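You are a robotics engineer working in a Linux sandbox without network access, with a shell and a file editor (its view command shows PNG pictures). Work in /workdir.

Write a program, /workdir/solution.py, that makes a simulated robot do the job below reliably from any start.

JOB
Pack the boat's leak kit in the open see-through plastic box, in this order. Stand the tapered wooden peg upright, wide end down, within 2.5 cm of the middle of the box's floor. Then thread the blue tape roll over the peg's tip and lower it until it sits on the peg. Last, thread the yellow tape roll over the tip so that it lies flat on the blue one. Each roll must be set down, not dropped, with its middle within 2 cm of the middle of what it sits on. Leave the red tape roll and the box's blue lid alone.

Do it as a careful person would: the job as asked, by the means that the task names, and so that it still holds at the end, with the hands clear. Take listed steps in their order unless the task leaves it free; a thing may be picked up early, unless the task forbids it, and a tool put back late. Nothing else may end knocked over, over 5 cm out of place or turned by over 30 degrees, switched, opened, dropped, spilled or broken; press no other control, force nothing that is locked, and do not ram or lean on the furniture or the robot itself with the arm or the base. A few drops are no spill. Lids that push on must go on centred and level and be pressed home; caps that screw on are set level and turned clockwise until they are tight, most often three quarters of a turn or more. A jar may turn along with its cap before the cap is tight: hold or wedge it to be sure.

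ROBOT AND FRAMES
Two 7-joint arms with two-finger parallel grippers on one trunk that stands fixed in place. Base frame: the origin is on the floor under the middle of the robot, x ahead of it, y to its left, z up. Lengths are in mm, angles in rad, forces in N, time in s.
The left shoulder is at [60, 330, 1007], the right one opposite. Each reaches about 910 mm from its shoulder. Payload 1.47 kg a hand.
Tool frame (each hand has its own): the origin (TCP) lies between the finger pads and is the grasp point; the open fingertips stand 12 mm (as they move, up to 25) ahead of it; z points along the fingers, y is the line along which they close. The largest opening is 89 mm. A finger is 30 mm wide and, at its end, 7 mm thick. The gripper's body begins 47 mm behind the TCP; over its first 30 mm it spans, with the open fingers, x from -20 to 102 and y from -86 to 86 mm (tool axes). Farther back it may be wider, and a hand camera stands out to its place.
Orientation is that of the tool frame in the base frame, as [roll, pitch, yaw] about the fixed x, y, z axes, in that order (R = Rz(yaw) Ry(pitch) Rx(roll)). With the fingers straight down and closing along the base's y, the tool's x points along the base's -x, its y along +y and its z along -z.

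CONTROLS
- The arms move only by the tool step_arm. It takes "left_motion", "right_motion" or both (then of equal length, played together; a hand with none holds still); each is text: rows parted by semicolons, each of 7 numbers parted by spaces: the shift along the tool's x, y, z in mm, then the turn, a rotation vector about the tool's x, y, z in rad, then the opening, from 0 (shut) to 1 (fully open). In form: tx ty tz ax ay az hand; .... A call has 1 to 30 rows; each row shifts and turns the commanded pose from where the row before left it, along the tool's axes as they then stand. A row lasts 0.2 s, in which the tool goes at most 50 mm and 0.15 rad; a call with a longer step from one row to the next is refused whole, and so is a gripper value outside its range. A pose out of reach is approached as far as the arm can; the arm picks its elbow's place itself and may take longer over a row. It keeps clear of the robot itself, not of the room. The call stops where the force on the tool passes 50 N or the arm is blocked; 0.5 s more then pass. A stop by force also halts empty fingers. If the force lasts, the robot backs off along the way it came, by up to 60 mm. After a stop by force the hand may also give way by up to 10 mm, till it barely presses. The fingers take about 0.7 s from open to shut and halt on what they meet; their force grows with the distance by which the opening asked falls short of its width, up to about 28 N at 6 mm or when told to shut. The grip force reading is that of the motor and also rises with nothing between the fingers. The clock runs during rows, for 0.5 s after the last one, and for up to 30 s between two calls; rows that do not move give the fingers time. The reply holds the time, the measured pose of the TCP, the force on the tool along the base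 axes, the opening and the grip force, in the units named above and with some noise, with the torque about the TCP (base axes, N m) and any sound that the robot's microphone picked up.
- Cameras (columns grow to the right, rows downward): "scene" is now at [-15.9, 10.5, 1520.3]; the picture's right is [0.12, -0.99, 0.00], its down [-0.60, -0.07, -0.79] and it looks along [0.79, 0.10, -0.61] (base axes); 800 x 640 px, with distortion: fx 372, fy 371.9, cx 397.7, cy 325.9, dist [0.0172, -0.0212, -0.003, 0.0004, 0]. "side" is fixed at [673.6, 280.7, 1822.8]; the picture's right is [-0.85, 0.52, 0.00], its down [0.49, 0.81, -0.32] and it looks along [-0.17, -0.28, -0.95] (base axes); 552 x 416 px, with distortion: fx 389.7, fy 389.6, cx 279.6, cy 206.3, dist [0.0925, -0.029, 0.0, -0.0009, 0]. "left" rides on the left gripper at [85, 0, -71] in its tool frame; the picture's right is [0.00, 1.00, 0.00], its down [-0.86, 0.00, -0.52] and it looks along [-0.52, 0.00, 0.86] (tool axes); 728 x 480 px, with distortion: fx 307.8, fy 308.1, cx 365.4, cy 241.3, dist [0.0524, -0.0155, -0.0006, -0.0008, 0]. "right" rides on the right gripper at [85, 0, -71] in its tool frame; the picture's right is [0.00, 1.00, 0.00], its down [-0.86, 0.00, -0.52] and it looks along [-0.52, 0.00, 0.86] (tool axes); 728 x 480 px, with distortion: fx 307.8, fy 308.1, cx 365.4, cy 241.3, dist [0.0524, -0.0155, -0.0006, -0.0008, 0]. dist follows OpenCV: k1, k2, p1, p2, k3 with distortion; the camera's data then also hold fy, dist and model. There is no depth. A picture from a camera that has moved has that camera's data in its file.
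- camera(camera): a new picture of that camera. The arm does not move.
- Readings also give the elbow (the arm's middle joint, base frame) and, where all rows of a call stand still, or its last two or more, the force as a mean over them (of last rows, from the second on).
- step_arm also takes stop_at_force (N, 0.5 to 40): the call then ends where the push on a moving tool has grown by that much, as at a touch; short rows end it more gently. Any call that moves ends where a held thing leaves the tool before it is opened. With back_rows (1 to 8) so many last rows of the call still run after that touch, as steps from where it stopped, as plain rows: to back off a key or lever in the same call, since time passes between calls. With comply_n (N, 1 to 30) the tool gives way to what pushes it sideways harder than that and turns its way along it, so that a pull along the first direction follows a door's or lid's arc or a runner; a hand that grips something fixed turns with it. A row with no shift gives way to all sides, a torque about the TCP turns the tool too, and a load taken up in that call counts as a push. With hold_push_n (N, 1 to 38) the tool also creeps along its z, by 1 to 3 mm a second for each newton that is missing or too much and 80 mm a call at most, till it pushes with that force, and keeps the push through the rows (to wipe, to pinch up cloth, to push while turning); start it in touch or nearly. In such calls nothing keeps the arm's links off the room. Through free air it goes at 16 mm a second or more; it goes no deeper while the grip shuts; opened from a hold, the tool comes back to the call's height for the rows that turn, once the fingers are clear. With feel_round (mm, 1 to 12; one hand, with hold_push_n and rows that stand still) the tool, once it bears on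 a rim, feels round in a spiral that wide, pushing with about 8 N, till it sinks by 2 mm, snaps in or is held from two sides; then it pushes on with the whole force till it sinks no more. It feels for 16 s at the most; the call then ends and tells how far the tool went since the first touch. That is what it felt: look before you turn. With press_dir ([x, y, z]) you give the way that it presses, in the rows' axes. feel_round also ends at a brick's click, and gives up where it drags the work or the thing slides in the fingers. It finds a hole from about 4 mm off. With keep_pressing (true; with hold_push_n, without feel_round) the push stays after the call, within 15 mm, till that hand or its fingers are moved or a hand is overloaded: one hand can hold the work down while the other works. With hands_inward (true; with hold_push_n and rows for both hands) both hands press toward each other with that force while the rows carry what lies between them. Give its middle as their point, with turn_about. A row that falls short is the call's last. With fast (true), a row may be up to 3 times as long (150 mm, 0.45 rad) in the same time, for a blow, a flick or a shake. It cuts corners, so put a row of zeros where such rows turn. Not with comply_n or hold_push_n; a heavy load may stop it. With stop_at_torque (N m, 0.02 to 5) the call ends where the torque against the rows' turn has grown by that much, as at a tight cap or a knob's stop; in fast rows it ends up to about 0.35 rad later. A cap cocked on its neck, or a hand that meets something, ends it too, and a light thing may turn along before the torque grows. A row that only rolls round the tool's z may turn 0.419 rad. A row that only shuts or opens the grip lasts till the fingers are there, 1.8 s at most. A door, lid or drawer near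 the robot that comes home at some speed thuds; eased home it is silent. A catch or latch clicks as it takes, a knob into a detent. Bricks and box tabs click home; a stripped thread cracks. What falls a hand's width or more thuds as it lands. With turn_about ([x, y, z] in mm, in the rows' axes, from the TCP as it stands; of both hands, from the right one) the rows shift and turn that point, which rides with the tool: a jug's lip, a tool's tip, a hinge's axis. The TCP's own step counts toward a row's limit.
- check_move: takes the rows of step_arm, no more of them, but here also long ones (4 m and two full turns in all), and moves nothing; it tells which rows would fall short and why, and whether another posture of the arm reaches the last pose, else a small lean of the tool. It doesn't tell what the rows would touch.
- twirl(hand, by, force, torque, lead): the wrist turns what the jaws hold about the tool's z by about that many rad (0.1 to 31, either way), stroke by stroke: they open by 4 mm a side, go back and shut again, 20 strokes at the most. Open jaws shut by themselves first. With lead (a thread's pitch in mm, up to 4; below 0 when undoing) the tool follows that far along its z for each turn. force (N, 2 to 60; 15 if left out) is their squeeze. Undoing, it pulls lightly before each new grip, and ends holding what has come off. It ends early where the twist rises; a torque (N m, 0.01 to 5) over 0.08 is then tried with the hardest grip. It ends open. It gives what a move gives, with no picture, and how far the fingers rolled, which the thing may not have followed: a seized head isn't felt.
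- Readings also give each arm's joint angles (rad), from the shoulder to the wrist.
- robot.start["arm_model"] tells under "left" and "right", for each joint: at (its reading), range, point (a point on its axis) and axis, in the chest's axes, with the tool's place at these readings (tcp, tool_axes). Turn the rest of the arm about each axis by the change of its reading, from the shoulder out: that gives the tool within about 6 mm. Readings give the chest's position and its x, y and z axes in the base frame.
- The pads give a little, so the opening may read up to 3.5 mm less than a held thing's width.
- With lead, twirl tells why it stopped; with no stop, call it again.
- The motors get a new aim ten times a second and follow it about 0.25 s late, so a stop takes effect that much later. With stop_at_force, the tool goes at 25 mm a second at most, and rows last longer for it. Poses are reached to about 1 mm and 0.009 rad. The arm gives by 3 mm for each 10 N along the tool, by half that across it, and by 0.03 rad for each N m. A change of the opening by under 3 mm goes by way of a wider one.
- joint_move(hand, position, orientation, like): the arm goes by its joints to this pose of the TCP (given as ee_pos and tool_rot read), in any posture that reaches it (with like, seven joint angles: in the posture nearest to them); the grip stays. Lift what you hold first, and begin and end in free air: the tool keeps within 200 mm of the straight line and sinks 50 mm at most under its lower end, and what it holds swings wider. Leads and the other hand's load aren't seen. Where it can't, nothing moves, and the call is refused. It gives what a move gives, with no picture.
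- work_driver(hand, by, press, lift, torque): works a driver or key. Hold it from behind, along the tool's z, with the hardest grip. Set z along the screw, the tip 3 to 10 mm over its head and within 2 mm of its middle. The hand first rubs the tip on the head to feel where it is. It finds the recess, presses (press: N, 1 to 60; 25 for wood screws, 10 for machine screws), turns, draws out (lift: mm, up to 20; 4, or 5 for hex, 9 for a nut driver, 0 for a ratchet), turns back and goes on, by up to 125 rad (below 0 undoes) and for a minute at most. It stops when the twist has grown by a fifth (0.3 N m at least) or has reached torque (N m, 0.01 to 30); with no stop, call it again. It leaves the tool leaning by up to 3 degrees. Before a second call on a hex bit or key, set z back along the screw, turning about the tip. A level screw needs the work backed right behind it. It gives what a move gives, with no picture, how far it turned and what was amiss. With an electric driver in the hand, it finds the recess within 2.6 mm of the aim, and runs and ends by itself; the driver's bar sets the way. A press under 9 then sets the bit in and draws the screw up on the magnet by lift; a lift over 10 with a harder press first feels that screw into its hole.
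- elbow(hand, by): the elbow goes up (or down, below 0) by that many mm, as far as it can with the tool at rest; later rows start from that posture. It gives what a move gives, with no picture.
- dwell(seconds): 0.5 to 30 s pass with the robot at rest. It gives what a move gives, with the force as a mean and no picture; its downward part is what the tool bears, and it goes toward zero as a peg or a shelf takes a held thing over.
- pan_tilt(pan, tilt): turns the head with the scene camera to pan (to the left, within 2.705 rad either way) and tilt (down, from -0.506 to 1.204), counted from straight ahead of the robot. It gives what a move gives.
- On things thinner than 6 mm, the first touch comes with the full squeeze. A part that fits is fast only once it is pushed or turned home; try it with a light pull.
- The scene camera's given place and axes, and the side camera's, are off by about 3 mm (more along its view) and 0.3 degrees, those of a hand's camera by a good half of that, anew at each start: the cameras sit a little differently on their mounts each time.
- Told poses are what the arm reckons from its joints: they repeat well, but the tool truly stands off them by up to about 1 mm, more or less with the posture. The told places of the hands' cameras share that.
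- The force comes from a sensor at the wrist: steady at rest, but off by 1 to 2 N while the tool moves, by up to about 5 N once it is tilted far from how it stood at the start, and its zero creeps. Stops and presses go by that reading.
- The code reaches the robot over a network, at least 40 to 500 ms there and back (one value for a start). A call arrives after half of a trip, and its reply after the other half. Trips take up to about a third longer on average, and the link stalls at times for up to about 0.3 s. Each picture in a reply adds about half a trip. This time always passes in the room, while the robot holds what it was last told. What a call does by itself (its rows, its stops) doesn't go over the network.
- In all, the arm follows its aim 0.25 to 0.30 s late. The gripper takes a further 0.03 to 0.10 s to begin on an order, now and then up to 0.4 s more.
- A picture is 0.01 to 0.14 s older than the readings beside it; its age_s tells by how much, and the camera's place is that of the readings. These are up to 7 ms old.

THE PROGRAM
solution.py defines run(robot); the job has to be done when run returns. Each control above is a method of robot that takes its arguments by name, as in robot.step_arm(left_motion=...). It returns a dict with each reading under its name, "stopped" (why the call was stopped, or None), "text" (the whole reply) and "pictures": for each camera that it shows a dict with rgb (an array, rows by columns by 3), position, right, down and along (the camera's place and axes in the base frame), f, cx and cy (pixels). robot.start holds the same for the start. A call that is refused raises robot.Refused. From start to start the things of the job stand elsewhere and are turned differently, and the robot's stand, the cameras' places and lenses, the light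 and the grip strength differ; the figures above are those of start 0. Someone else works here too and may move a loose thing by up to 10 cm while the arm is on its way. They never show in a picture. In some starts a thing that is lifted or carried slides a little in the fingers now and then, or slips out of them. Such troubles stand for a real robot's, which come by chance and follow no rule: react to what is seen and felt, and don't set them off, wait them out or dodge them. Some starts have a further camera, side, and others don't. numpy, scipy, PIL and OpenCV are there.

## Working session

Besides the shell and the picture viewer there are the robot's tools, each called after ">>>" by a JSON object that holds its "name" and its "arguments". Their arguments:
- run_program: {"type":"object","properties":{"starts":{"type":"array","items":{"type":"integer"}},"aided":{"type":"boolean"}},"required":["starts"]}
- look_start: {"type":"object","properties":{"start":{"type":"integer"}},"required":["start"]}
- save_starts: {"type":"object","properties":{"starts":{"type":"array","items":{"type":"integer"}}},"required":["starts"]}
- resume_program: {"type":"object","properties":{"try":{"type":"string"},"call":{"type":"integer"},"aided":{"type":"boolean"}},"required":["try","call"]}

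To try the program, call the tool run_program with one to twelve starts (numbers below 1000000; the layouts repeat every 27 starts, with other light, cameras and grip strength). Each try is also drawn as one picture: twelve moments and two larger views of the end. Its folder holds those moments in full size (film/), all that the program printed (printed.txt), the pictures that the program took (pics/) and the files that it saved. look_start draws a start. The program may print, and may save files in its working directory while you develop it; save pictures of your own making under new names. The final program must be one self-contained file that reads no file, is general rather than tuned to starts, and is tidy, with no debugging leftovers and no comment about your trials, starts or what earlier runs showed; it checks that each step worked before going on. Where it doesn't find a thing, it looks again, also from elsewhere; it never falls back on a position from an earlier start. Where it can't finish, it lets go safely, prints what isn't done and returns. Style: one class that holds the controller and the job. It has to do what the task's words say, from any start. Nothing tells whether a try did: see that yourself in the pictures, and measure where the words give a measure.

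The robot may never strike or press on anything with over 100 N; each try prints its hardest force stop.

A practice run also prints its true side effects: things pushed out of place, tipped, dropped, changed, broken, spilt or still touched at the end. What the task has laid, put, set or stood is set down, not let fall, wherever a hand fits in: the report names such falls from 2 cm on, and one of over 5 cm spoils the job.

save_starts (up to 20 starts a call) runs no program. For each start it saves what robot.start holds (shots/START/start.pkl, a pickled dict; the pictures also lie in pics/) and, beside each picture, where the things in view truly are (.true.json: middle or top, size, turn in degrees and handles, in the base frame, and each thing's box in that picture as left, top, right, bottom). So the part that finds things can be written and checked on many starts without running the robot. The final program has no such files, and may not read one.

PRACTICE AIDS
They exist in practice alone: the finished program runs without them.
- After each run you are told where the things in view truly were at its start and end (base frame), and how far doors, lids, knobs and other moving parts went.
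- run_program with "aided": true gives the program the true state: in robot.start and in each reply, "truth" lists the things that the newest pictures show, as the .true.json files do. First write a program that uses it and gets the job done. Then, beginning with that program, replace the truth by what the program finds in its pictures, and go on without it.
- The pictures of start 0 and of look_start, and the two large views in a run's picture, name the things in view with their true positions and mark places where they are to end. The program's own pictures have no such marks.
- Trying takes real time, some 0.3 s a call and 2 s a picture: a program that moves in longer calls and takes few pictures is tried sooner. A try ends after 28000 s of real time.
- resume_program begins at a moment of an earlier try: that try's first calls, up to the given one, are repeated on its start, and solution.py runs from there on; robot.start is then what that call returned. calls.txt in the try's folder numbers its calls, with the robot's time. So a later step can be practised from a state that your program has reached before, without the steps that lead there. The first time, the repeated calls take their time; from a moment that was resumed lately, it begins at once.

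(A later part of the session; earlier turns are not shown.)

>>> {"name": "run_program", "arguments": {"starts": [1013,1015,1016,1018,1019,1021,1022,1023,1024,1025], "aided": true}}

```text
start 1013: the program ran to its end; ended at 191 s after 85 calls; force stops 0; side effects: none; picture: runs/012_start1013/film.png
truly, at the start (base frame, mm): softwood bung middle [688.0, 15.0, 947.0], turned 128.0 degrees; blue box top [645.0, -140.0, 914.0], turned -90.0 degrees; insulating tape roll middle [722.0, 374.0, 919.0], turned -17.0 degrees; insulating tape roll middle [654.0, 124.0, 919.0], turned -1.0 degrees; food box middle [645.0, -140.0, 944.0], turned -90.0 degrees; upper basket key middle [736.0, -65.0, 1180.0], slid to -0.0 (shut 0.0, open 3.0); lower basket key middle [736.0, -65.0, 1070.0], slid to -0.0 (shut 0.0, open 3.0); air fryer heat dial middle [724.0, -65.0, 985.0], turned to 140.0 degrees (shut 0.0, open 210.0); insulating tape roll middle [630.0, 350.0, 919.0], turned -90.0 degrees
truly, at the end (base frame, mm): softwood bung middle [649.0, -140.0, 951.0], turned 88.0 degrees; blue box top [645.0, -140.0, 914.0], turned -90.0 degrees; insulating tape roll middle [649.0, -140.0, 961.0], turned -113.0 degrees; insulating tape roll middle [648.0, -140.0, 979.0], turned 22.0 degrees; insulating tape roll middle [630.0, 350.0, 919.0], turned -90.0 degrees; food box middle [645.0, -140.0, 944.0], turned -90.0 degrees; upper basket key middle [736.0, -65.0, 1180.0], slid to -0.0 (shut 0.0, open 3.0); microwave door middle [658.0, -494.0, 1222.0], turned to 0.0 degrees (shut 0.0, open 100.0); lower basket key middle [736.0, -65.0, 1070.0], slid to -0.0 (shut 0.0, open 3.0); air fryer heat dial middle [724.0, -65.0, 985.0], turned to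 140.0 degrees (shut 0.0, open 210.0); lid middle [700.0, 530.0, 915.0], turned -90.0 degrees
truly, parts that move: upper basket key slides from 0 (shut) to 3 (open) mm: -0 at the start, -0 to -0 on the way, -0 at the end; lower basket key slides from 0 (shut) to 3 (open) mm: -0 at the start, -0 to -0 on the way, -0 at the end; air fryer heat dial turns from 0 (shut) to 210 (open) degrees: 140 at the start, 140 to 140 on the way, 140 at the end; microwave door turns from 0 (shut) to 100 (open) degrees: 0 at the start, 0 to 0 on the way, 0 at the end; upper air fryer drawer slides from 0 (shut) to 220 (open) mm: 0 at the start, 0 to 0 on the way, 0 at the end; lower air fryer drawer slides from 0 (shut) to 220 (open) mm: 0 at the start, 0 to 0 on the way, 0 at the end; mug cupboard door turns from 0 (shut) to 100 (open) degrees: 0 at the start, 0 to 0 on the way, 0 at the end; dry goods drawer slides from 0 (shut) to 450 (open) mm: 0 at the start, 0 to 0 on the way, 0 at the end

start 1015: the program ran to its end; ended at 166 s after 83 calls; force stops 0; side effects: none; picture: runs/012_start1015/film.png
truly, at the start (base frame, mm): softwood bung middle [606.0, 84.0, 947.0], turned 3.0 degrees; blue box top [645.0, -140.0, 914.0], turned -90.0 degrees; insulating tape roll middle [727.0, 262.0, 919.0], turned 112.0 degrees; insulating tape roll middle [597.0, 247.0, 919.0], turned -153.0 degrees; upper basket key middle [736.0, -65.0, 1180.0], slid to -0.0 (shut 0.0, open 3.0); lower basket key middle [736.0, -65.0, 1070.0], slid to -0.0 (shut 0.0, open 3.0); food box middle [645.0, -140.0, 944.0], turned -90.0 degrees; air fryer heat dial middle [724.0, -65.0, 985.0], turned to 140.0 degrees (shut 0.0, open 210.0); insulating tape roll middle [630.0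, 350.0, 919.0], turned -90.0 degrees
truly, at the end (base frame, mm): softwood bung middle [647.0, -138.0, 951.0], turned -37.0 degrees; blue box top [645.0, -140.0, 914.0], turned -90.0 degrees; insulating tape roll middle [647.0, -139.0, 961.0], turned 41.0 degrees; insulating tape roll middle [647.0, -138.0, 979.0], turned 158.0 degrees; insulating tape roll middle [630.0, 350.0, 919.0], turned -90.0 degrees; food box middle [645.0, -140.0, 944.0], turned -90.0 degrees; upper basket key middle [736.0, -65.0, 1180.0], slid to -0.0 (shut 0.0, open 3.0); lower basket key middle [736.0, -65.0, 1070.0], slid to -0.0 (shut 0.0, open 3.0); microwave door middle [658.0, -494.0, 1222.0], turned to 0.0 degrees (shut 0.0, open 100.0); air fryer heat dial middle [724.0, -65.0, 985.0], turned to 140.0 degrees (shut 0.0, open 210.0); lid middle [700.0, 530.0, 915.0], turned -90.0 degrees
truly, parts that move: upper basket key slides from 0 (shut) to 3 (open) mm: -0 at the start, -0 to -0 on the way, -0 at the end; lower basket key slides from 0 (shut) to 3 (open) mm: -0 at the start, -0 to -0 on the way, -0 at the end; air fryer heat dial turns from 0 (shut) to 210 (open) degrees: 140 at the start, 140 to 140 on the way, 140 at the end; microwave door turns from 0 (shut) to 100 (open) degrees: 0 at the start, 0 to 0 on the way, 0 at the end; upper air fryer drawer slides from 0 (shut) to 220 (open) mm: 0 at the start, 0 to 0 on the way, 0 at the end; lower air fryer drawer slides from 0 (shut) to 220 (open) mm: 0 at the start, 0 to 0 on the way, 0 at the end; mug cupboard door turns from 0 (shut) to 100 (open) degrees: 0 at the start, 0 to 0 on the way, 0 at the end; dry goods drawer slides from 0 (shut) to 450 (open) mm: 0 at the start, 0 to 0 on the way, 0 at the end

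start 1016: the program ran to its end; ended at 171 s after 83 calls; force stops 0; side effects: none; picture: runs/012_start1016/film.png
truly, at the start (base frame, mm): softwood bung middle [713.0, -2.0, 947.0], turned -20.0 degrees; blue box top [695.0, -240.0, 914.0], turned -90.0 degrees; insulating tape roll middle [711.0, -69.0, 919.0], turned -84.0 degrees; insulating tape roll middle [867.0, 229.0, 919.0], turned 166.0 degrees; food box middle [695.0, -240.0, 944.0], turned -90.0 degrees; upper basket key middle [786.0, -165.0, 1180.0], slid to -0.0 (shut 0.0, open 3.0); insulating tape roll middle [680.0, 250.0, 919.0], turned -90.0 degrees; lower basket key middle [786.0, -165.0, 1070.0], slid to -0.0 (shut 0.0, open 3.0); air fryer heat dial middle [774.0, -165.0, 985.0], turned to 140.0 degrees (shut 0.0, open 210.0)
truly, at the end (base frame, mm): softwood bung middle [698.0, -238.0, 951.0], turned 11.0 degrees; blue box top [695.0, -240.0, 914.0], turned -90.0 degrees; insulating tape roll middle [698.0, -238.0, 960.0], turned -74.0 degrees; insulating tape roll middle [698.0, -237.0, 978.0], turned 131.0 degrees; insulating tape roll middle [680.0, 250.0, 919.0], turned -90.0 degrees; food box middle [695.0, -240.0, 944.0], turned -90.0 degrees; microwave door middle [708.0, -594.0, 1222.0], turned to 0.0 degrees (shut 0.0, open 100.0); upper basket key middle [786.0, -165.0, 1180.0], slid to -0.0 (shut 0.0, open 3.0); lid middle [750.0, 430.0, 915.0], turned -90.0 degrees; lower basket key middle [786.0, -165.0, 1070.0], slid to -0.0 (shut 0.0, open 3.0)
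truly, parts that move: upper basket key slides from 0 (shut) to 3 (open) mm: -0 at the start, -0 to -0 on the way, -0 at the end; lower basket key slides from 0 (shut) to 3 (open) mm: -0 at the start, -0 to -0 on the way, -0 at the end; air fryer heat dial turns from 0 (shut) to 210 (open) degrees: 140 at the start, 140 to 140 on the way, 140 at the end; microwave door turns from 0 (shut) to 100 (open) degrees: 0 at the start, 0 to 0 on the way, 0 at the end; upper air fryer drawer slides from 0 (shut) to 220 (open) mm: 0 at the start, 0 to 0 on the way, 0 at the end; lower air fryer drawer slides from 0 (shut) to 220 (open) mm: 0 at the start, 0 to 0 on the way, 0 at the end; mug cupboard door turns from 0 (shut) to 100 (open) degrees: 0 at the start, 0 to 0 on the way, 0 at the end; dry goods drawer slides from 0 (shut) to 450 (open) mm: 0 at the start, 0 to 0 on the way, 0 at the end

start 1018: the program ran to its end; ended at 148 s after 70 calls; force stops 0; side effects: none; picture: runs/012_start1018/film.png
truly, at the start (base frame, mm): softwood bung middle [707.0, 90.0, 947.0], turned -30.0 degrees; blue box top [692.0, -101.0, 914.0], turned -76.0 degrees; insulating tape roll middle [648.0, 162.0, 919.0], turned 169.0 degrees; insulating tape roll middle [687.0, 273.0, 919.0], turned -175.0 degrees; upper basket key middle [786.0, -65.0, 1180.0], slid to -0.0 (shut 0.0, open 3.0); food box middle [692.0, -101.0, 944.0], turned -76.0 degrees; lower basket key middle [786.0, -65.0, 1070.0], slid to -0.0 (shut 0.0, open 3.0); air fryer heat dial middle [774.0, -65.0, 985.0], turned to 140.0 degrees (shut 0.0, open 210.0); insulating tape roll middle [680.0, 350.0, 919.0], turned -90.0 degrees
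truly, at the end (base frame, mm): softwood bung middle [693.0, -105.0, 951.0], turned 1.0 degrees; blue box top [692.0, -101.0, 914.0], turned -76.0 degrees; insulating tape roll middle [693.0, -105.0, 960.0], turned 149.0 degrees; insulating tape roll middle [694.0, -105.0, 978.0], turned 166.0 degrees; insulating tape roll middle [680.0, 350.0, 919.0], turned -90.0 degrees; food box middle [692.0, -101.0, 944.0], turned -76.0 degrees; microwave door middle [708.0, -494.0, 1222.0], turned to 0.0 degrees (shut 0.0, open 100.0)
truly, parts that move: upper basket key slides from 0 (shut) to 3 (open) mm: -0 at the start, -0 to -0 on the way, -0 at the end; lower basket key slides from 0 (shut) to 3 (open) mm: -0 at the start, -0 to -0 on the way, -0 at the end; air fryer heat dial turns from 0 (shut) to 210 (open) degrees: 140 at the start, 140 to 140 on the way, 140 at the end; microwave door turns from 0 (shut) to 100 (open) degrees: 0 at the start, 0 to 0 on the way, 0 at the end; upper air fryer drawer slides from 0 (shut) to 220 (open) mm: 0 at the start, 0 to 0 on the way, 0 at the end; lower air fryer drawer slides from 0 (shut) to 220 (open) mm: 0 at the start, 0 to 0 on the way, 0 at the end; dry goods drawer slides from 0 (shut) to 450 (open) mm: 0 at the start, 0 to 0 on the way, 0 at the end

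start 1019: the program ran to its end; ended at 183 s after 85 calls; force stops 0; side effects: none; picture: runs/012_start1019/film.png
truly, at the start (base frame, mm): softwood bung middle [637.0, 89.0, 947.0], turned -122.0 degrees; blue box top [595.0, -240.0, 914.0], turned -90.0 degrees; insulating tape roll middle [548.0, 116.0, 919.0], turned -39.0 degrees; insulating tape roll middle [731.0, 135.0, 919.0], turned 25.0 degrees; upper basket key middle [686.0, -165.0, 1180.0], slid to -0.0 (shut 0.0, open 3.0); lower basket key middle [686.0, -165.0, 1070.0], slid to -0.0 (shut 0.0, open 3.0); food box middle [595.0, -240.0, 944.0], turned -90.0 degrees; air fryer heat dial middle [674.0, -165.0, 985.0], turned to 140.0 degrees (shut 0.0, open 210.0); insulating tape roll middle [580.0, 250.0, 919.0], turned -90.0 degrees; upper air fryer drawer middle [760.0, -28.0, 1179.0], slid to 0.0 (shut 0.0, open 220.0); lower air fryer drawer middle [760.0, -28.0, 995.0], slid to 0.0 (shut 0.0, open 220.0)
truly, at the end (base frame, mm): softwood bung middle [594.0, -239.0, 951.0], turned -141.0 degrees; blue box top [595.0, -240.0, 914.0], turned -90.0 degrees; insulating tape roll middle [594.0, -239.0, 961.0], turned -78.0 degrees; insulating tape roll middle [594.0, -238.0, 979.0], turned 22.0 degrees; insulating tape roll middle [580.0, 250.0, 919.0], turned -90.0 degrees; food box middle [595.0, -240.0, 944.0], turned -90.0 degrees; upper basket key middle [686.0, -165.0, 1180.0], slid to -0.0 (shut 0.0, open 3.0); lower basket key middle [686.0, -165.0, 1070.0], slid to -0.0 (shut 0.0, open 3.0); air fryer heat dial middle [674.0, -165.0, 985.0], turned to 140.0 degrees (shut 0.0, open 210.0); lid middle [650.0, 430.0, 915.0], turned -90.0 degrees; microwave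 door middle [608.0, -594.0, 1222.0], turned to 0.0 degrees (shut 0.0, open 100.0)
truly, parts that move: upper basket key slides from 0 (shut) to 3 (open) mm: -0 at the start, -0 to -0 on the way, -0 at the end; lower basket key slides from 0 (shut) to 3 (open) mm: -0 at the start, -0 to -0 on the way, -0 at the end; air fryer heat dial turns from 0 (shut) to 210 (open) degrees: 140 at the start, 140 to 140 on the way, 140 at the end; upper air fryer drawer slides from 0 (shut) to 220 (open) mm: 0 at the start, 0 to 0 on the way, 0 at the end; lower air fryer drawer slides from 0 (shut) to 220 (open) mm: 0 at the start, 0 to 0 on the way, 0 at the end; microwave door turns from 0 (shut) to 100 (open) degrees: 0 at the start, 0 to 0 on the way, 0 at the end; dry goods drawer slides from 0 (shut) to 450 (open) mm: 0 at the start, 0 to 0 on the way, 0 at the end

start 1021: the program ran to its end; ended at 137 s after 65 calls; force stops 0; side effects: none; picture: runs/012_start1021/film.png
truly, at the start (base frame, mm): softwood bung middle [577.0, -37.0, 947.0], turned 18.0 degrees; blue box top [595.0, -190.0, 914.0], turned -90.0 degrees; insulating tape roll middle [600.0, 105.0, 919.0], turned 41.0 degrees; insulating tape roll middle [654.0, 299.0, 919.0], turned -3.0 degrees; food box middle [595.0, -190.0, 944.0], turned -90.0 degrees; upper basket key middle [686.0, -115.0, 1180.0], slid to -0.0 (shut 0.0, open 3.0); lower basket key middle [686.0, -115.0, 1070.0], slid to -0.0 (shut 0.0, open 3.0); air fryer heat dial middle [674.0, -115.0, 985.0], turned to 140.0 degrees (shut 0.0, open 210.0); insulating tape roll middle [580.0, 300.0, 919.0], turned -90.0 degrees; upper air fryer drawer middle [760.0, 22.0, 1179.0], slid to 0.0 (shut 0.0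, open 220.0); lower air fryer drawer middle [760.0, 22.0, 995.0], slid to 0.0 (shut 0.0, open 220.0)
truly, at the end (base frame, mm): softwood bung middle [595.0, -187.0, 951.0], turned 39.0 degrees; blue box top [595.0, -190.0, 914.0], turned -90.0 degrees; insulating tape roll middle [595.0, -187.0, 961.0], turned 22.0 degrees; insulating tape roll middle [597.0, -186.0, 979.0], turned -32.0 degrees; insulating tape roll middle [580.0, 300.0, 919.0], turned -90.0 degrees; food box middle [595.0, -190.0, 944.0], turned -90.0 degrees; upper basket key middle [686.0, -115.0, 1180.0], slid to -0.0 (shut 0.0, open 3.0); lower basket key middle [686.0, -115.0, 1070.0], slid to -0.0 (shut 0.0, open 3.0); air fryer heat dial middle [674.0, -115.0, 985.0], turned to 140.0 degrees (shut 0.0, open 210.0); lid middle [650.0, 480.0, 915.0], turned -90.0 degrees; microwave door middle [608.0, -544.0, 1222.0], turned to 0.0 degrees (shut 0.0, open 100.0)
truly, parts that move: upper basket key slides from 0 (shut) to 3 (open) mm: -0 at the start, -0 to -0 on the way, -0 at the end; lower basket key slides from 0 (shut) to 3 (open) mm: -0 at the start, -0 to -0 on the way, -0 at the end; air fryer heat dial turns from 0 (shut) to 210 (open) degrees: 140 at the start, 140 to 140 on the way, 140 at the end; upper air fryer drawer slides from 0 (shut) to 220 (open) mm: 0 at the start, 0 to 0 on the way, 0 at the end; lower air fryer drawer slides from 0 (shut) to 220 (open) mm: 0 at the start, 0 to 0 on the way, 0 at the end; microwave door turns from 0 (shut) to 100 (open) degrees: 0 at the start, 0 to 0 on the way, 0 at the end; dry goods drawer slides from 0 (shut) to 450 (open) mm: 0 at the start, 0 to 0 on the way, 0 at the end

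start 1022: the program ran to its end; ended at 172 s after 83 calls; force stops 0; side effects: none; picture: runs/012_start1022/film.png
truly, at the start (base frame, mm): softwood bung middle [604.0, 83.0, 947.0], turned -47.0 degrees; blue box top [640.0, -152.0, 914.0], turned 80.0 degrees; insulating tape roll middle [791.0, 238.0, 919.0], turned 113.0 degrees; insulating tape roll middle [649.0, 222.0, 919.0], turned 43.0 degrees; upper basket key middle [736.0, -115.0, 1180.0], slid to -0.0 (shut 0.0, open 3.0); food box middle [640.0, -152.0, 944.0], turned 80.0 degrees; lower basket key middle [736.0, -115.0, 1070.0], slid to -0.0 (shut 0.0, open 3.0); insulating tape roll middle [630.0, 300.0, 919.0], turned -90.0 degrees; air fryer heat dial middle [724.0, -115.0, 985.0], turned to 140.0 degrees (shut 0.0, open 210.0)
truly, at the end (base frame, mm): softwood bung middle [644.0, -152.0, 951.0], turned -96.0 degrees; blue box top [640.0, -152.0, 914.0], turned 80.0 degrees; insulating tape roll middle [644.0, -152.0, 961.0], turned 58.0 degrees; insulating tape roll middle [643.0, -150.0, 979.0], turned -15.0 degrees; insulating tape roll middle [630.0, 300.0, 919.0], turned -90.0 degrees; food box middle [640.0, -152.0, 944.0], turned 80.0 degrees; upper basket key middle [736.0, -115.0, 1180.0], slid to -0.0 (shut 0.0, open 3.0); lower basket key middle [736.0, -115.0, 1070.0], slid to -0.0 (shut 0.0, open 3.0); microwave door middle [658.0, -544.0, 1222.0], turned to 0.0 degrees (shut 0.0, open 100.0); air fryer heat dial middle [724.0, -115.0, 985.0], turned to 140.0 degrees (shut 0.0, open 210.0); lid middle [700.0, 480.0, 915.0], turned -90.0 degrees
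truly, parts that move: upper basket key slides from 0 (shut) to 3 (open) mm: -0 at the start, -0 to -0 on the way, -0 at the end; lower basket key slides from 0 (shut) to 3 (open) mm: -0 at the start, -0 to -0 on the way, -0 at the end; air fryer heat dial turns from 0 (shut) to 210 (open) degrees: 140 at the start, 140 to 140 on the way, 140 at the end; microwave door turns from 0 (shut) to 100 (open) degrees: 0 at the start, 0 to 0 on the way, 0 at the end; upper air fryer drawer slides from 0 (shut) to 220 (open) mm: 0 at the start, 0 to 0 on the way, 0 at the end; lower air fryer drawer slides from 0 (shut) to 220 (open) mm: 0 at the start, 0 to 0 on the way, 0 at the end; dry goods drawer slides from 0 (shut) to 450 (open) mm: 0 at the start, 0 to 0 on the way, 0 at the end

start 1023: the program ran to its end; ended at 170 s after 89 calls; force stops 0; side effects: none; picture: runs/012_start1023/film.png
truly, at the start (base frame, mm): softwood bung middle [534.0, 73.0, 947.0], turned -12.0 degrees; blue box top [584.0, -172.0, 914.0], turned -97.0 degrees; insulating tape roll middle [610.0, 79.0, 919.0], turned 128.0 degrees; insulating tape roll middle [802.0, 278.0, 919.0], turned 157.0 degrees; upper basket key middle [686.0, -165.0, 1180.0], slid to -0.0 (shut 0.0, open 3.0); lower basket key middle [686.0, -165.0, 1070.0], slid to -0.0 (shut 0.0, open 3.0); insulating tape roll middle [580.0, 250.0, 919.0], turned -90.0 degrees; food box middle [584.0, -172.0, 944.0], turned -97.0 degrees; air fryer heat dial middle [674.0, -165.0, 985.0], turned to 140.0 degrees (shut 0.0, open 210.0); upper air fryer drawer middle [760.0, -28.0, 1179.0], slid to 0.0 (shut 0.0, open 220.0); lower air fryer drawer middle [760.0, -28.0, 995.0], slid to 0.0 (shut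 0.0, open 220.0); potato middle [813.0, -110.0, 1327.0], turned -60.0 degrees
truly, at the end (base frame, mm): softwood bung middle [585.0, -168.0, 951.0], turned -28.0 degrees; blue box top [584.0, -172.0, 914.0], turned -97.0 degrees; insulating tape roll middle [585.0, -167.0, 961.0], turned 99.0 degrees; insulating tape roll middle [585.0, -169.0, 979.0], turned 55.0 degrees; insulating tape roll middle [580.0, 250.0, 919.0], turned -90.0 degrees; food box middle [584.0, -172.0, 944.0], turned -97.0 degrees; upper basket key middle [686.0, -165.0, 1180.0], slid to -0.0 (shut 0.0, open 3.0); lower basket key middle [686.0, -165.0, 1070.0], slid to -0.0 (shut 0.0, open 3.0); air fryer heat dial middle [674.0, -165.0, 985.0], turned to 140.0 degrees (shut 0.0, open 210.0); lid middle [650.0, 430.0, 915.0], turned -90.0 degrees; microwave door middle [608.0, -594.0, 1222.0], turned to 0.0 degrees (shut 0.0, open 100.0)
truly, parts that move: upper basket key slides from 0 (shut) to 3 (open) mm: -0 at the start, -0 to -0 on the way, -0 at the end; lower basket key slides from 0 (shut) to 3 (open) mm: -0 at the start, -0 to -0 on the way, -0 at the end; air fryer heat dial turns from 0 (shut) to 210 (open) degrees: 140 at the start, 140 to 140 on the way, 140 at the end; upper air fryer drawer slides from 0 (shut) to 220 (open) mm: 0 at the start, 0 to 0 on the way, 0 at the end; lower air fryer drawer slides from 0 (shut) to 220 (open) mm: 0 at the start, 0 to 0 on the way, 0 at the end; microwave door turns from 0 (shut) to 100 (open) degrees: 0 at the start, 0 to 0 on the way, 0 at the end; dry goods drawer slides from 0 (shut) to 450 (open) mm: 0 at the start, 0 to 0 on the way, 0 at the end

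start 1024: the program ran to its end; ended at 150 s after 67 calls; force stops 0; side effects: none; picture: runs/012_start1024/film.png
truly, at the start (base frame, mm): softwood bung middle [559.0, 139.0, 947.0], turned 92.0 degrees; blue box top [564.0, -216.0, 914.0], turned 92.0 degrees; insulating tape roll middle [552.0, 55.0, 919.0], turned 102.0 degrees; insulating tape roll middle [733.0, 166.0, 919.0], turned 101.0 degrees; insulating tape roll middle [580.0, 250.0, 919.0], turned -90.0 degrees; upper basket key middle [686.0, -165.0, 1180.0], slid to -0.0 (shut 0.0, open 3.0); lower basket key middle [686.0, -165.0, 1070.0], slid to -0.0 (shut 0.0, open 3.0); food box middle [564.0, -216.0, 944.0], turned 92.0 degrees; air fryer heat dial middle [674.0, -165.0, 985.0], turned to 140.0 degrees (shut 0.0, open 210.0); upper air fryer drawer middle [760.0, -28.0, 1179.0], slid to 0.0 (shut 0.0, open 220.0); lid middle [650.0, 430.0, 915.0], turned -90.0 degrees; lower air fryer drawer middle [760.0, -28.0, 995.0], slid to 0.0 (shut 0.0, open 220.0)
truly, at the end (base frame, mm): softwood bung middle [566.0, -217.0, 951.0], turned 52.0 degrees; blue box top [564.0, -216.0, 914.0], turned 92.0 degrees; insulating tape roll middle [566.0, -217.0, 961.0], turned 61.0 degrees; insulating tape roll middle [567.0, -217.0, 979.0], turned 112.0 degrees; food box middle [564.0, -216.0, 944.0], turned 92.0 degrees; insulating tape roll middle [580.0, 250.0, 919.0], turned -90.0 degrees; upper basket key middle [686.0, -165.0, 1180.0], slid to -0.0 (shut 0.0, open 3.0); lower basket key middle [686.0, -165.0, 1070.0], slid to -0.0 (shut 0.0, open 3.0); air fryer heat dial middle [674.0, -165.0, 985.0], turned to 140.0 degrees (shut 0.0, open 210.0); lid middle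 [650.0, 430.0, 915.0], turned -90.0 degrees; microwave door middle [608.0, -594.0, 1222.0], turned to 0.0 degrees (shut 0.0, open 100.0)
truly, parts that move: upper basket key slides from 0 (shut) to 3 (open) mm: -0 at the start, -0 to -0 on the way, -0 at the end; lower basket key slides from 0 (shut) to 3 (open) mm: -0 at the start, -0 to -0 on the way, -0 at the end; air fryer heat dial turns from 0 (shut) to 210 (open) degrees: 140 at the start, 140 to 140 on the way, 140 at the end; upper air fryer drawer slides from 0 (shut) to 220 (open) mm: 0 at the start, 0 to 0 on the way, 0 at the end; lower air fryer drawer slides from 0 (shut) to 220 (open) mm: 0 at the start, 0 to 0 on the way, 0 at the end; microwave door turns from 0 (shut) to 100 (open) degrees: 0 at the start, 0 to 0 on the way, 0 at the end; dry goods drawer slides from 0 (shut) to 450 (open) mm: 0 at the start, 0 to 0 on the way, 0 at the end

start 1025: the program ran to its end; ended at 197 s after 94 calls; force stops 0; side effects: none; picture: runs/012_start1025/film.png
truly, at the start (base frame, mm): softwood bung middle [688.0, -107.0, 947.0], turned -168.0 degrees; blue box top [695.0, -240.0, 914.0], turned -90.0 degrees; insulating tape roll middle [656.0, 36.0, 919.0], turned 82.0 degrees; insulating tape roll middle [842.0, 216.0, 919.0], turned -104.0 degrees; insulating tape roll middle [680.0, 250.0, 919.0], turned -90.0 degrees; food box middle [695.0, -240.0, 944.0], turned -90.0 degrees; upper basket key middle [786.0, -165.0, 1180.0], slid to -0.0 (shut 0.0, open 3.0); lower basket key middle [786.0, -165.0, 1070.0], slid to -0.0 (shut 0.0, open 3.0)
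truly, at the end (base frame, mm): softwood bung middle [700.0, -241.0, 951.0], turned 100.0 degrees; blue box top [695.0, -240.0, 914.0], turned -90.0 degrees; insulating tape roll middle [700.0, -241.0, 961.0], turned 46.0 degrees; insulating tape roll middle [701.0, -241.0, 979.0], turned -157.0 degrees; insulating tape roll middle [680.0, 250.0, 919.0], turned -90.0 degrees; microwave door middle [708.0, -594.0, 1222.0], turned to 0.0 degrees (shut 0.0, open 100.0); mug cupboard door middle [644.0, -650.0, 874.0], turned to 0.0 degrees (shut 0.0, open 100.0); food box middle [695.0, -240.0, 944.0], turned -90.0 degrees; lid middle [750.0, 430.0, 915.0], turned -90.0 degrees
truly, parts that move: upper basket key slides from 0 (shut) to 3 (open) mm: -0 at the start, -0 to -0 on the way, -0 at the end; lower basket key slides from 0 (shut) to 3 (open) mm: -0 at the start, -0 to -0 on the way, -0 at the end; microwave door turns from 0 (shut) to 100 (open) degrees: 0 at the start, 0 to 0 on the way, 0 at the end; air fryer heat dial turns from 0 (shut) to 210 (open) degrees: 140 at the start, 140 to 140 on the way, 140 at the end; upper air fryer drawer slides from 0 (shut) to 220 (open) mm: 0 at the start, 0 to 0 on the way, 0 at the end; lower air fryer drawer slides from 0 (shut) to 220 (open) mm: 0 at the start, 0 to 0 on the way, 0 at the end; mug cupboard door turns from 0 (shut) to 100 (open) degrees: 0 at the start, 0 to 0 on the way, 0 at the end; dry goods drawer slides from 0 (shut) to 450 (open) mm: 0 at the start, 0 to 0 on the way, 0 at the end
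```

```bash
cd /workdir && cat /tmp/lie.txt | tail -40; wc -l main.py solution.py devtail.py; cat devtail.py
```

```text
>> lie 22 peg [111. 361.  14.] [ 0.8   0.58 -0.13] Trying again: no hand has room to take the peg to the box
Trying again: no hand has room to take the peg to the box
Trying again: no hand has room to take the peg to the box
Trying again: no hand has room to take the peg to the box
Trying again: no hand has room to take the peg to the box
Not done: stand the peg in the middle of the box
Not done: seat the blue roll on the peg
Not done: lay the yellow roll on the blue one
22 FAIL cpu 20 sim 43 calls 17 pics 10 
>> lie 23 peg [ 36. 429.  14.] [ 0.94 -0.3  -0.13] 23 OK cpu 13 sim 140 calls 61 pics 23 L pick peg h-18 t12 put [ 60. 400.  14.] h-138 t12; L pick peg h-135 t-58 put [ 75. 146.  41.] h-10 t40; L pick blue h-10 t40 put [ 75. 146.  51.] h-10 t40; L pick yellow h-60 t45 put [ 75. 146.  69.] h-30 t45;
>> lie 24 peg [ 24. 481.  14.] [-0.47 -0.87 -0.13] 24 OK cpu 13 sim 133 calls 62 pics 23 R pick peg h-119 t-63 put [ 69. 176.  41.] h-10 t35; R pick blue h20 t40 put [ 69. 176.  51.] h-10 t40; L pick yellow h40 t45 put [ 60. 440.   9.] h-20 t45; R pick yellow h30 t45 put [ 69. 176.  69.] h10 t45;
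>> lie 25 peg [ 37. 279.  14.] [ 0.6  -0.79 -0.13] 25 OK cpu 18 sim 165 calls 76 pics 27 R pick peg h-52 t22 put [ 85. 500.  14.] h90 t22; L pick peg h90 t-33 put [ 85. 500.  37.] h0 t65; R pick peg h41 t35 put [ 49. 132.  41.] h0 t35; R pick blue h30 t40 put [ 49. 132.  51.] h0 t40; R pick yellow h0 t60 put [ 49. 132.  69.] h0 t60;
>> lie 26 peg [120. 485.  14.] [-0.76 -0.64 -0.13] 26 OK cpu 22 sim 163 calls 77 pics 26 L pick peg h-140 t-28 put [ 85. 480.  37.] h-40 t70; R pick peg h36 t35 put [ 80. 108.  41.] h0 t35; R pick blue h30 t40 put [ 80. 108.  51.] h-0 t40; L pick yellow h-10 t45 put [ 60. 360.   9.] h-30 t45; R pick yellow h17 t45 put [ 80. 108.  69.] h0 t45;
>> lie 27 peg [131. 358.  14.] [-0.18 -0.97 -0.13] Trying again: no hand has room to take the peg to the box
Trying again: no hand has room to take the peg to the box
Trying again: no hand has room to take the peg to the box
Trying again: no hand has room to take the peg to the box
Trying again: no hand has room to take the peg to the box
Not done: stand the peg in the middle of the box
Not done: seat the blue roll on the peg
Not done: lay the yellow roll on the blue one
0 FAIL cpu 24 sim 39 calls 17 pics 10 
>> lie 28 peg [ 67. 250.  14.] [-0.97 -0.18 -0.13] Trying again: no hand has room to take the peg to the box
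Trying again: no hand has room to take the peg to the box
Trying again: no hand has room to take the peg to the box
Trying again: no hand has room to take the peg to the box
Trying again: no hand has room to take the peg to the box
Not done: stand the peg in the middle of the box
Not done: seat the blue roll on the peg
Not done: lay the yellow roll on the blue one
1 FAIL cpu 14 sim 39 calls 17 pics 10 
>> lie 29 peg [ 57. 245.  14.] [ 0.98  0.14 -0.13] Trying again: no hand has room to take the peg to the box
Trying again: no hand has room to take the peg to the box
Trying again: no hand has room to take the peg to the box
Trying again: no hand has room to take the peg to the box
Trying again: no hand has room to take the peg to the box
Not done: stand the peg in the middle of the box
Not done: seat the blue roll on the peg
Not done: lay the yellow roll on the blue one
2 FAIL cpu 21 sim 43 calls 17 pics 10 
  1185 main.py
  1231 solution.py
    46 devtail.py
  2462 total


# ======================= development wrapper (logging only)
import pickle, time, traceback
np.set_printoptions(precision=2, suppress=True, linewidth=220)
import builtins
TRACE = []
def print(*a):
    line = " ".join(map(str, a)); TRACE.append(line)
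    if line.startswith(("Trying", "Stopping", "Not done", "Traceback")) and line not in TRACE[:-1]: builtins.print(line[:1500 if line.startswith("Trace") else 120])
class Proxy:
    def __init__(s, robot):
        s.r = robot; s.start = robot.start; s.Refused = robot.Refused; s.log = [("start", {}, robot.start)]; s.p = None
    def __getattr__(s, name):
        def call(**k):
            rep = getattr(s.r, name)(**k); s.log.append((name, k, rep)); n = len(s.log) - 1
            if name == "camera":
                print(f"  #{n} camera {k['camera']}")
                s.log[-1][1]["memory"] = pickle.dumps((s.p.state if s.p.state is not s.start else None, s.p.origin, s.p.axes, s.p.opening, s.p.load, s.p.things, s.p.packed))
            elif name == "step_arm":
                h = [x for x in k if x.endswith("_motion")][0].split("_")[0]; old = s.p.state; s.p.state = rep
                po = s.p.pose(h); s.p.state = old
                print(f"  #{n} t{rep['t']:.0f} {h[0]} {k[h+'_motion'].count(';')+1}r {po[:3].round(1)} {np.degrees(po[3:]).round()} F{rep[h+'_ft_force']} op{rep[h+'_opening']} g{rep[h+'_grip_force']} {k.get('stop_at_force') or ''} {(rep['stopped'] or '')[:70]} {rep.get('sound') or rep.get('sounds') or ''}")
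            return rep
        return call
def show(x):
    if isinstance(x, Record) and hasattr(x, "centre"): return f"<{x.name} {x.centre.round(1)} {x.axis.round(2)} m{getattr(x,'match',0):.2f} p{getattr(x,'purity',0):.2f}>"
    if isinstance(x, Record) and hasattr(x, "grasp"): return f"<plan {x.hand} {x.grasp} {show(x.stopover)}>"
    if isinstance(x, Record) or len(str(x)) > 300 or "..." in str(x): return "<>"
    return str(x).replace("\n", "")
def traced(name):
    f = getattr(Packer, name)
    def g(s, *a, **k):
        t = time.process_time(); r = f(s, *a, **k)
        extra = show(s.held(a[0])) + show(s.load[a[0]]) if name == "hold" else f"{s.origin} {s.axes[1,0]:.4f}" if name[:5] == "match" else show(s.things[s.packed[-1]]) if name in ("see_stack", "inspect") and s.packed else ""
        print(f"{name}({', '.join(show(x) for x in a)}) -> {show(r)} {extra} [{time.process_time()-t:.1f}s]"); return r
    setattr(Packer, name, g)
for n in ("match_kitchen", "match_corner", "detect", "hold", "see_stack", "plan", "route", "lower", "inspect", "placing"):
    if hasattr(Packer, n): traced(n)
def run(robot):
    r = Proxy(robot); r.p = p = Packer(r)
    try: p.run()
    except Exception: TRACE.append(traceback.format_exc()); builtins.print("CRASH", traceback.format_exc()[-150:])
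    print("frame", p.origin, p.axes[:, 0])
    open("trace.txt", "w").write("\n".join(TRACE))
    pickle.dump(r.log, open("log.pkl", "wb"))
```

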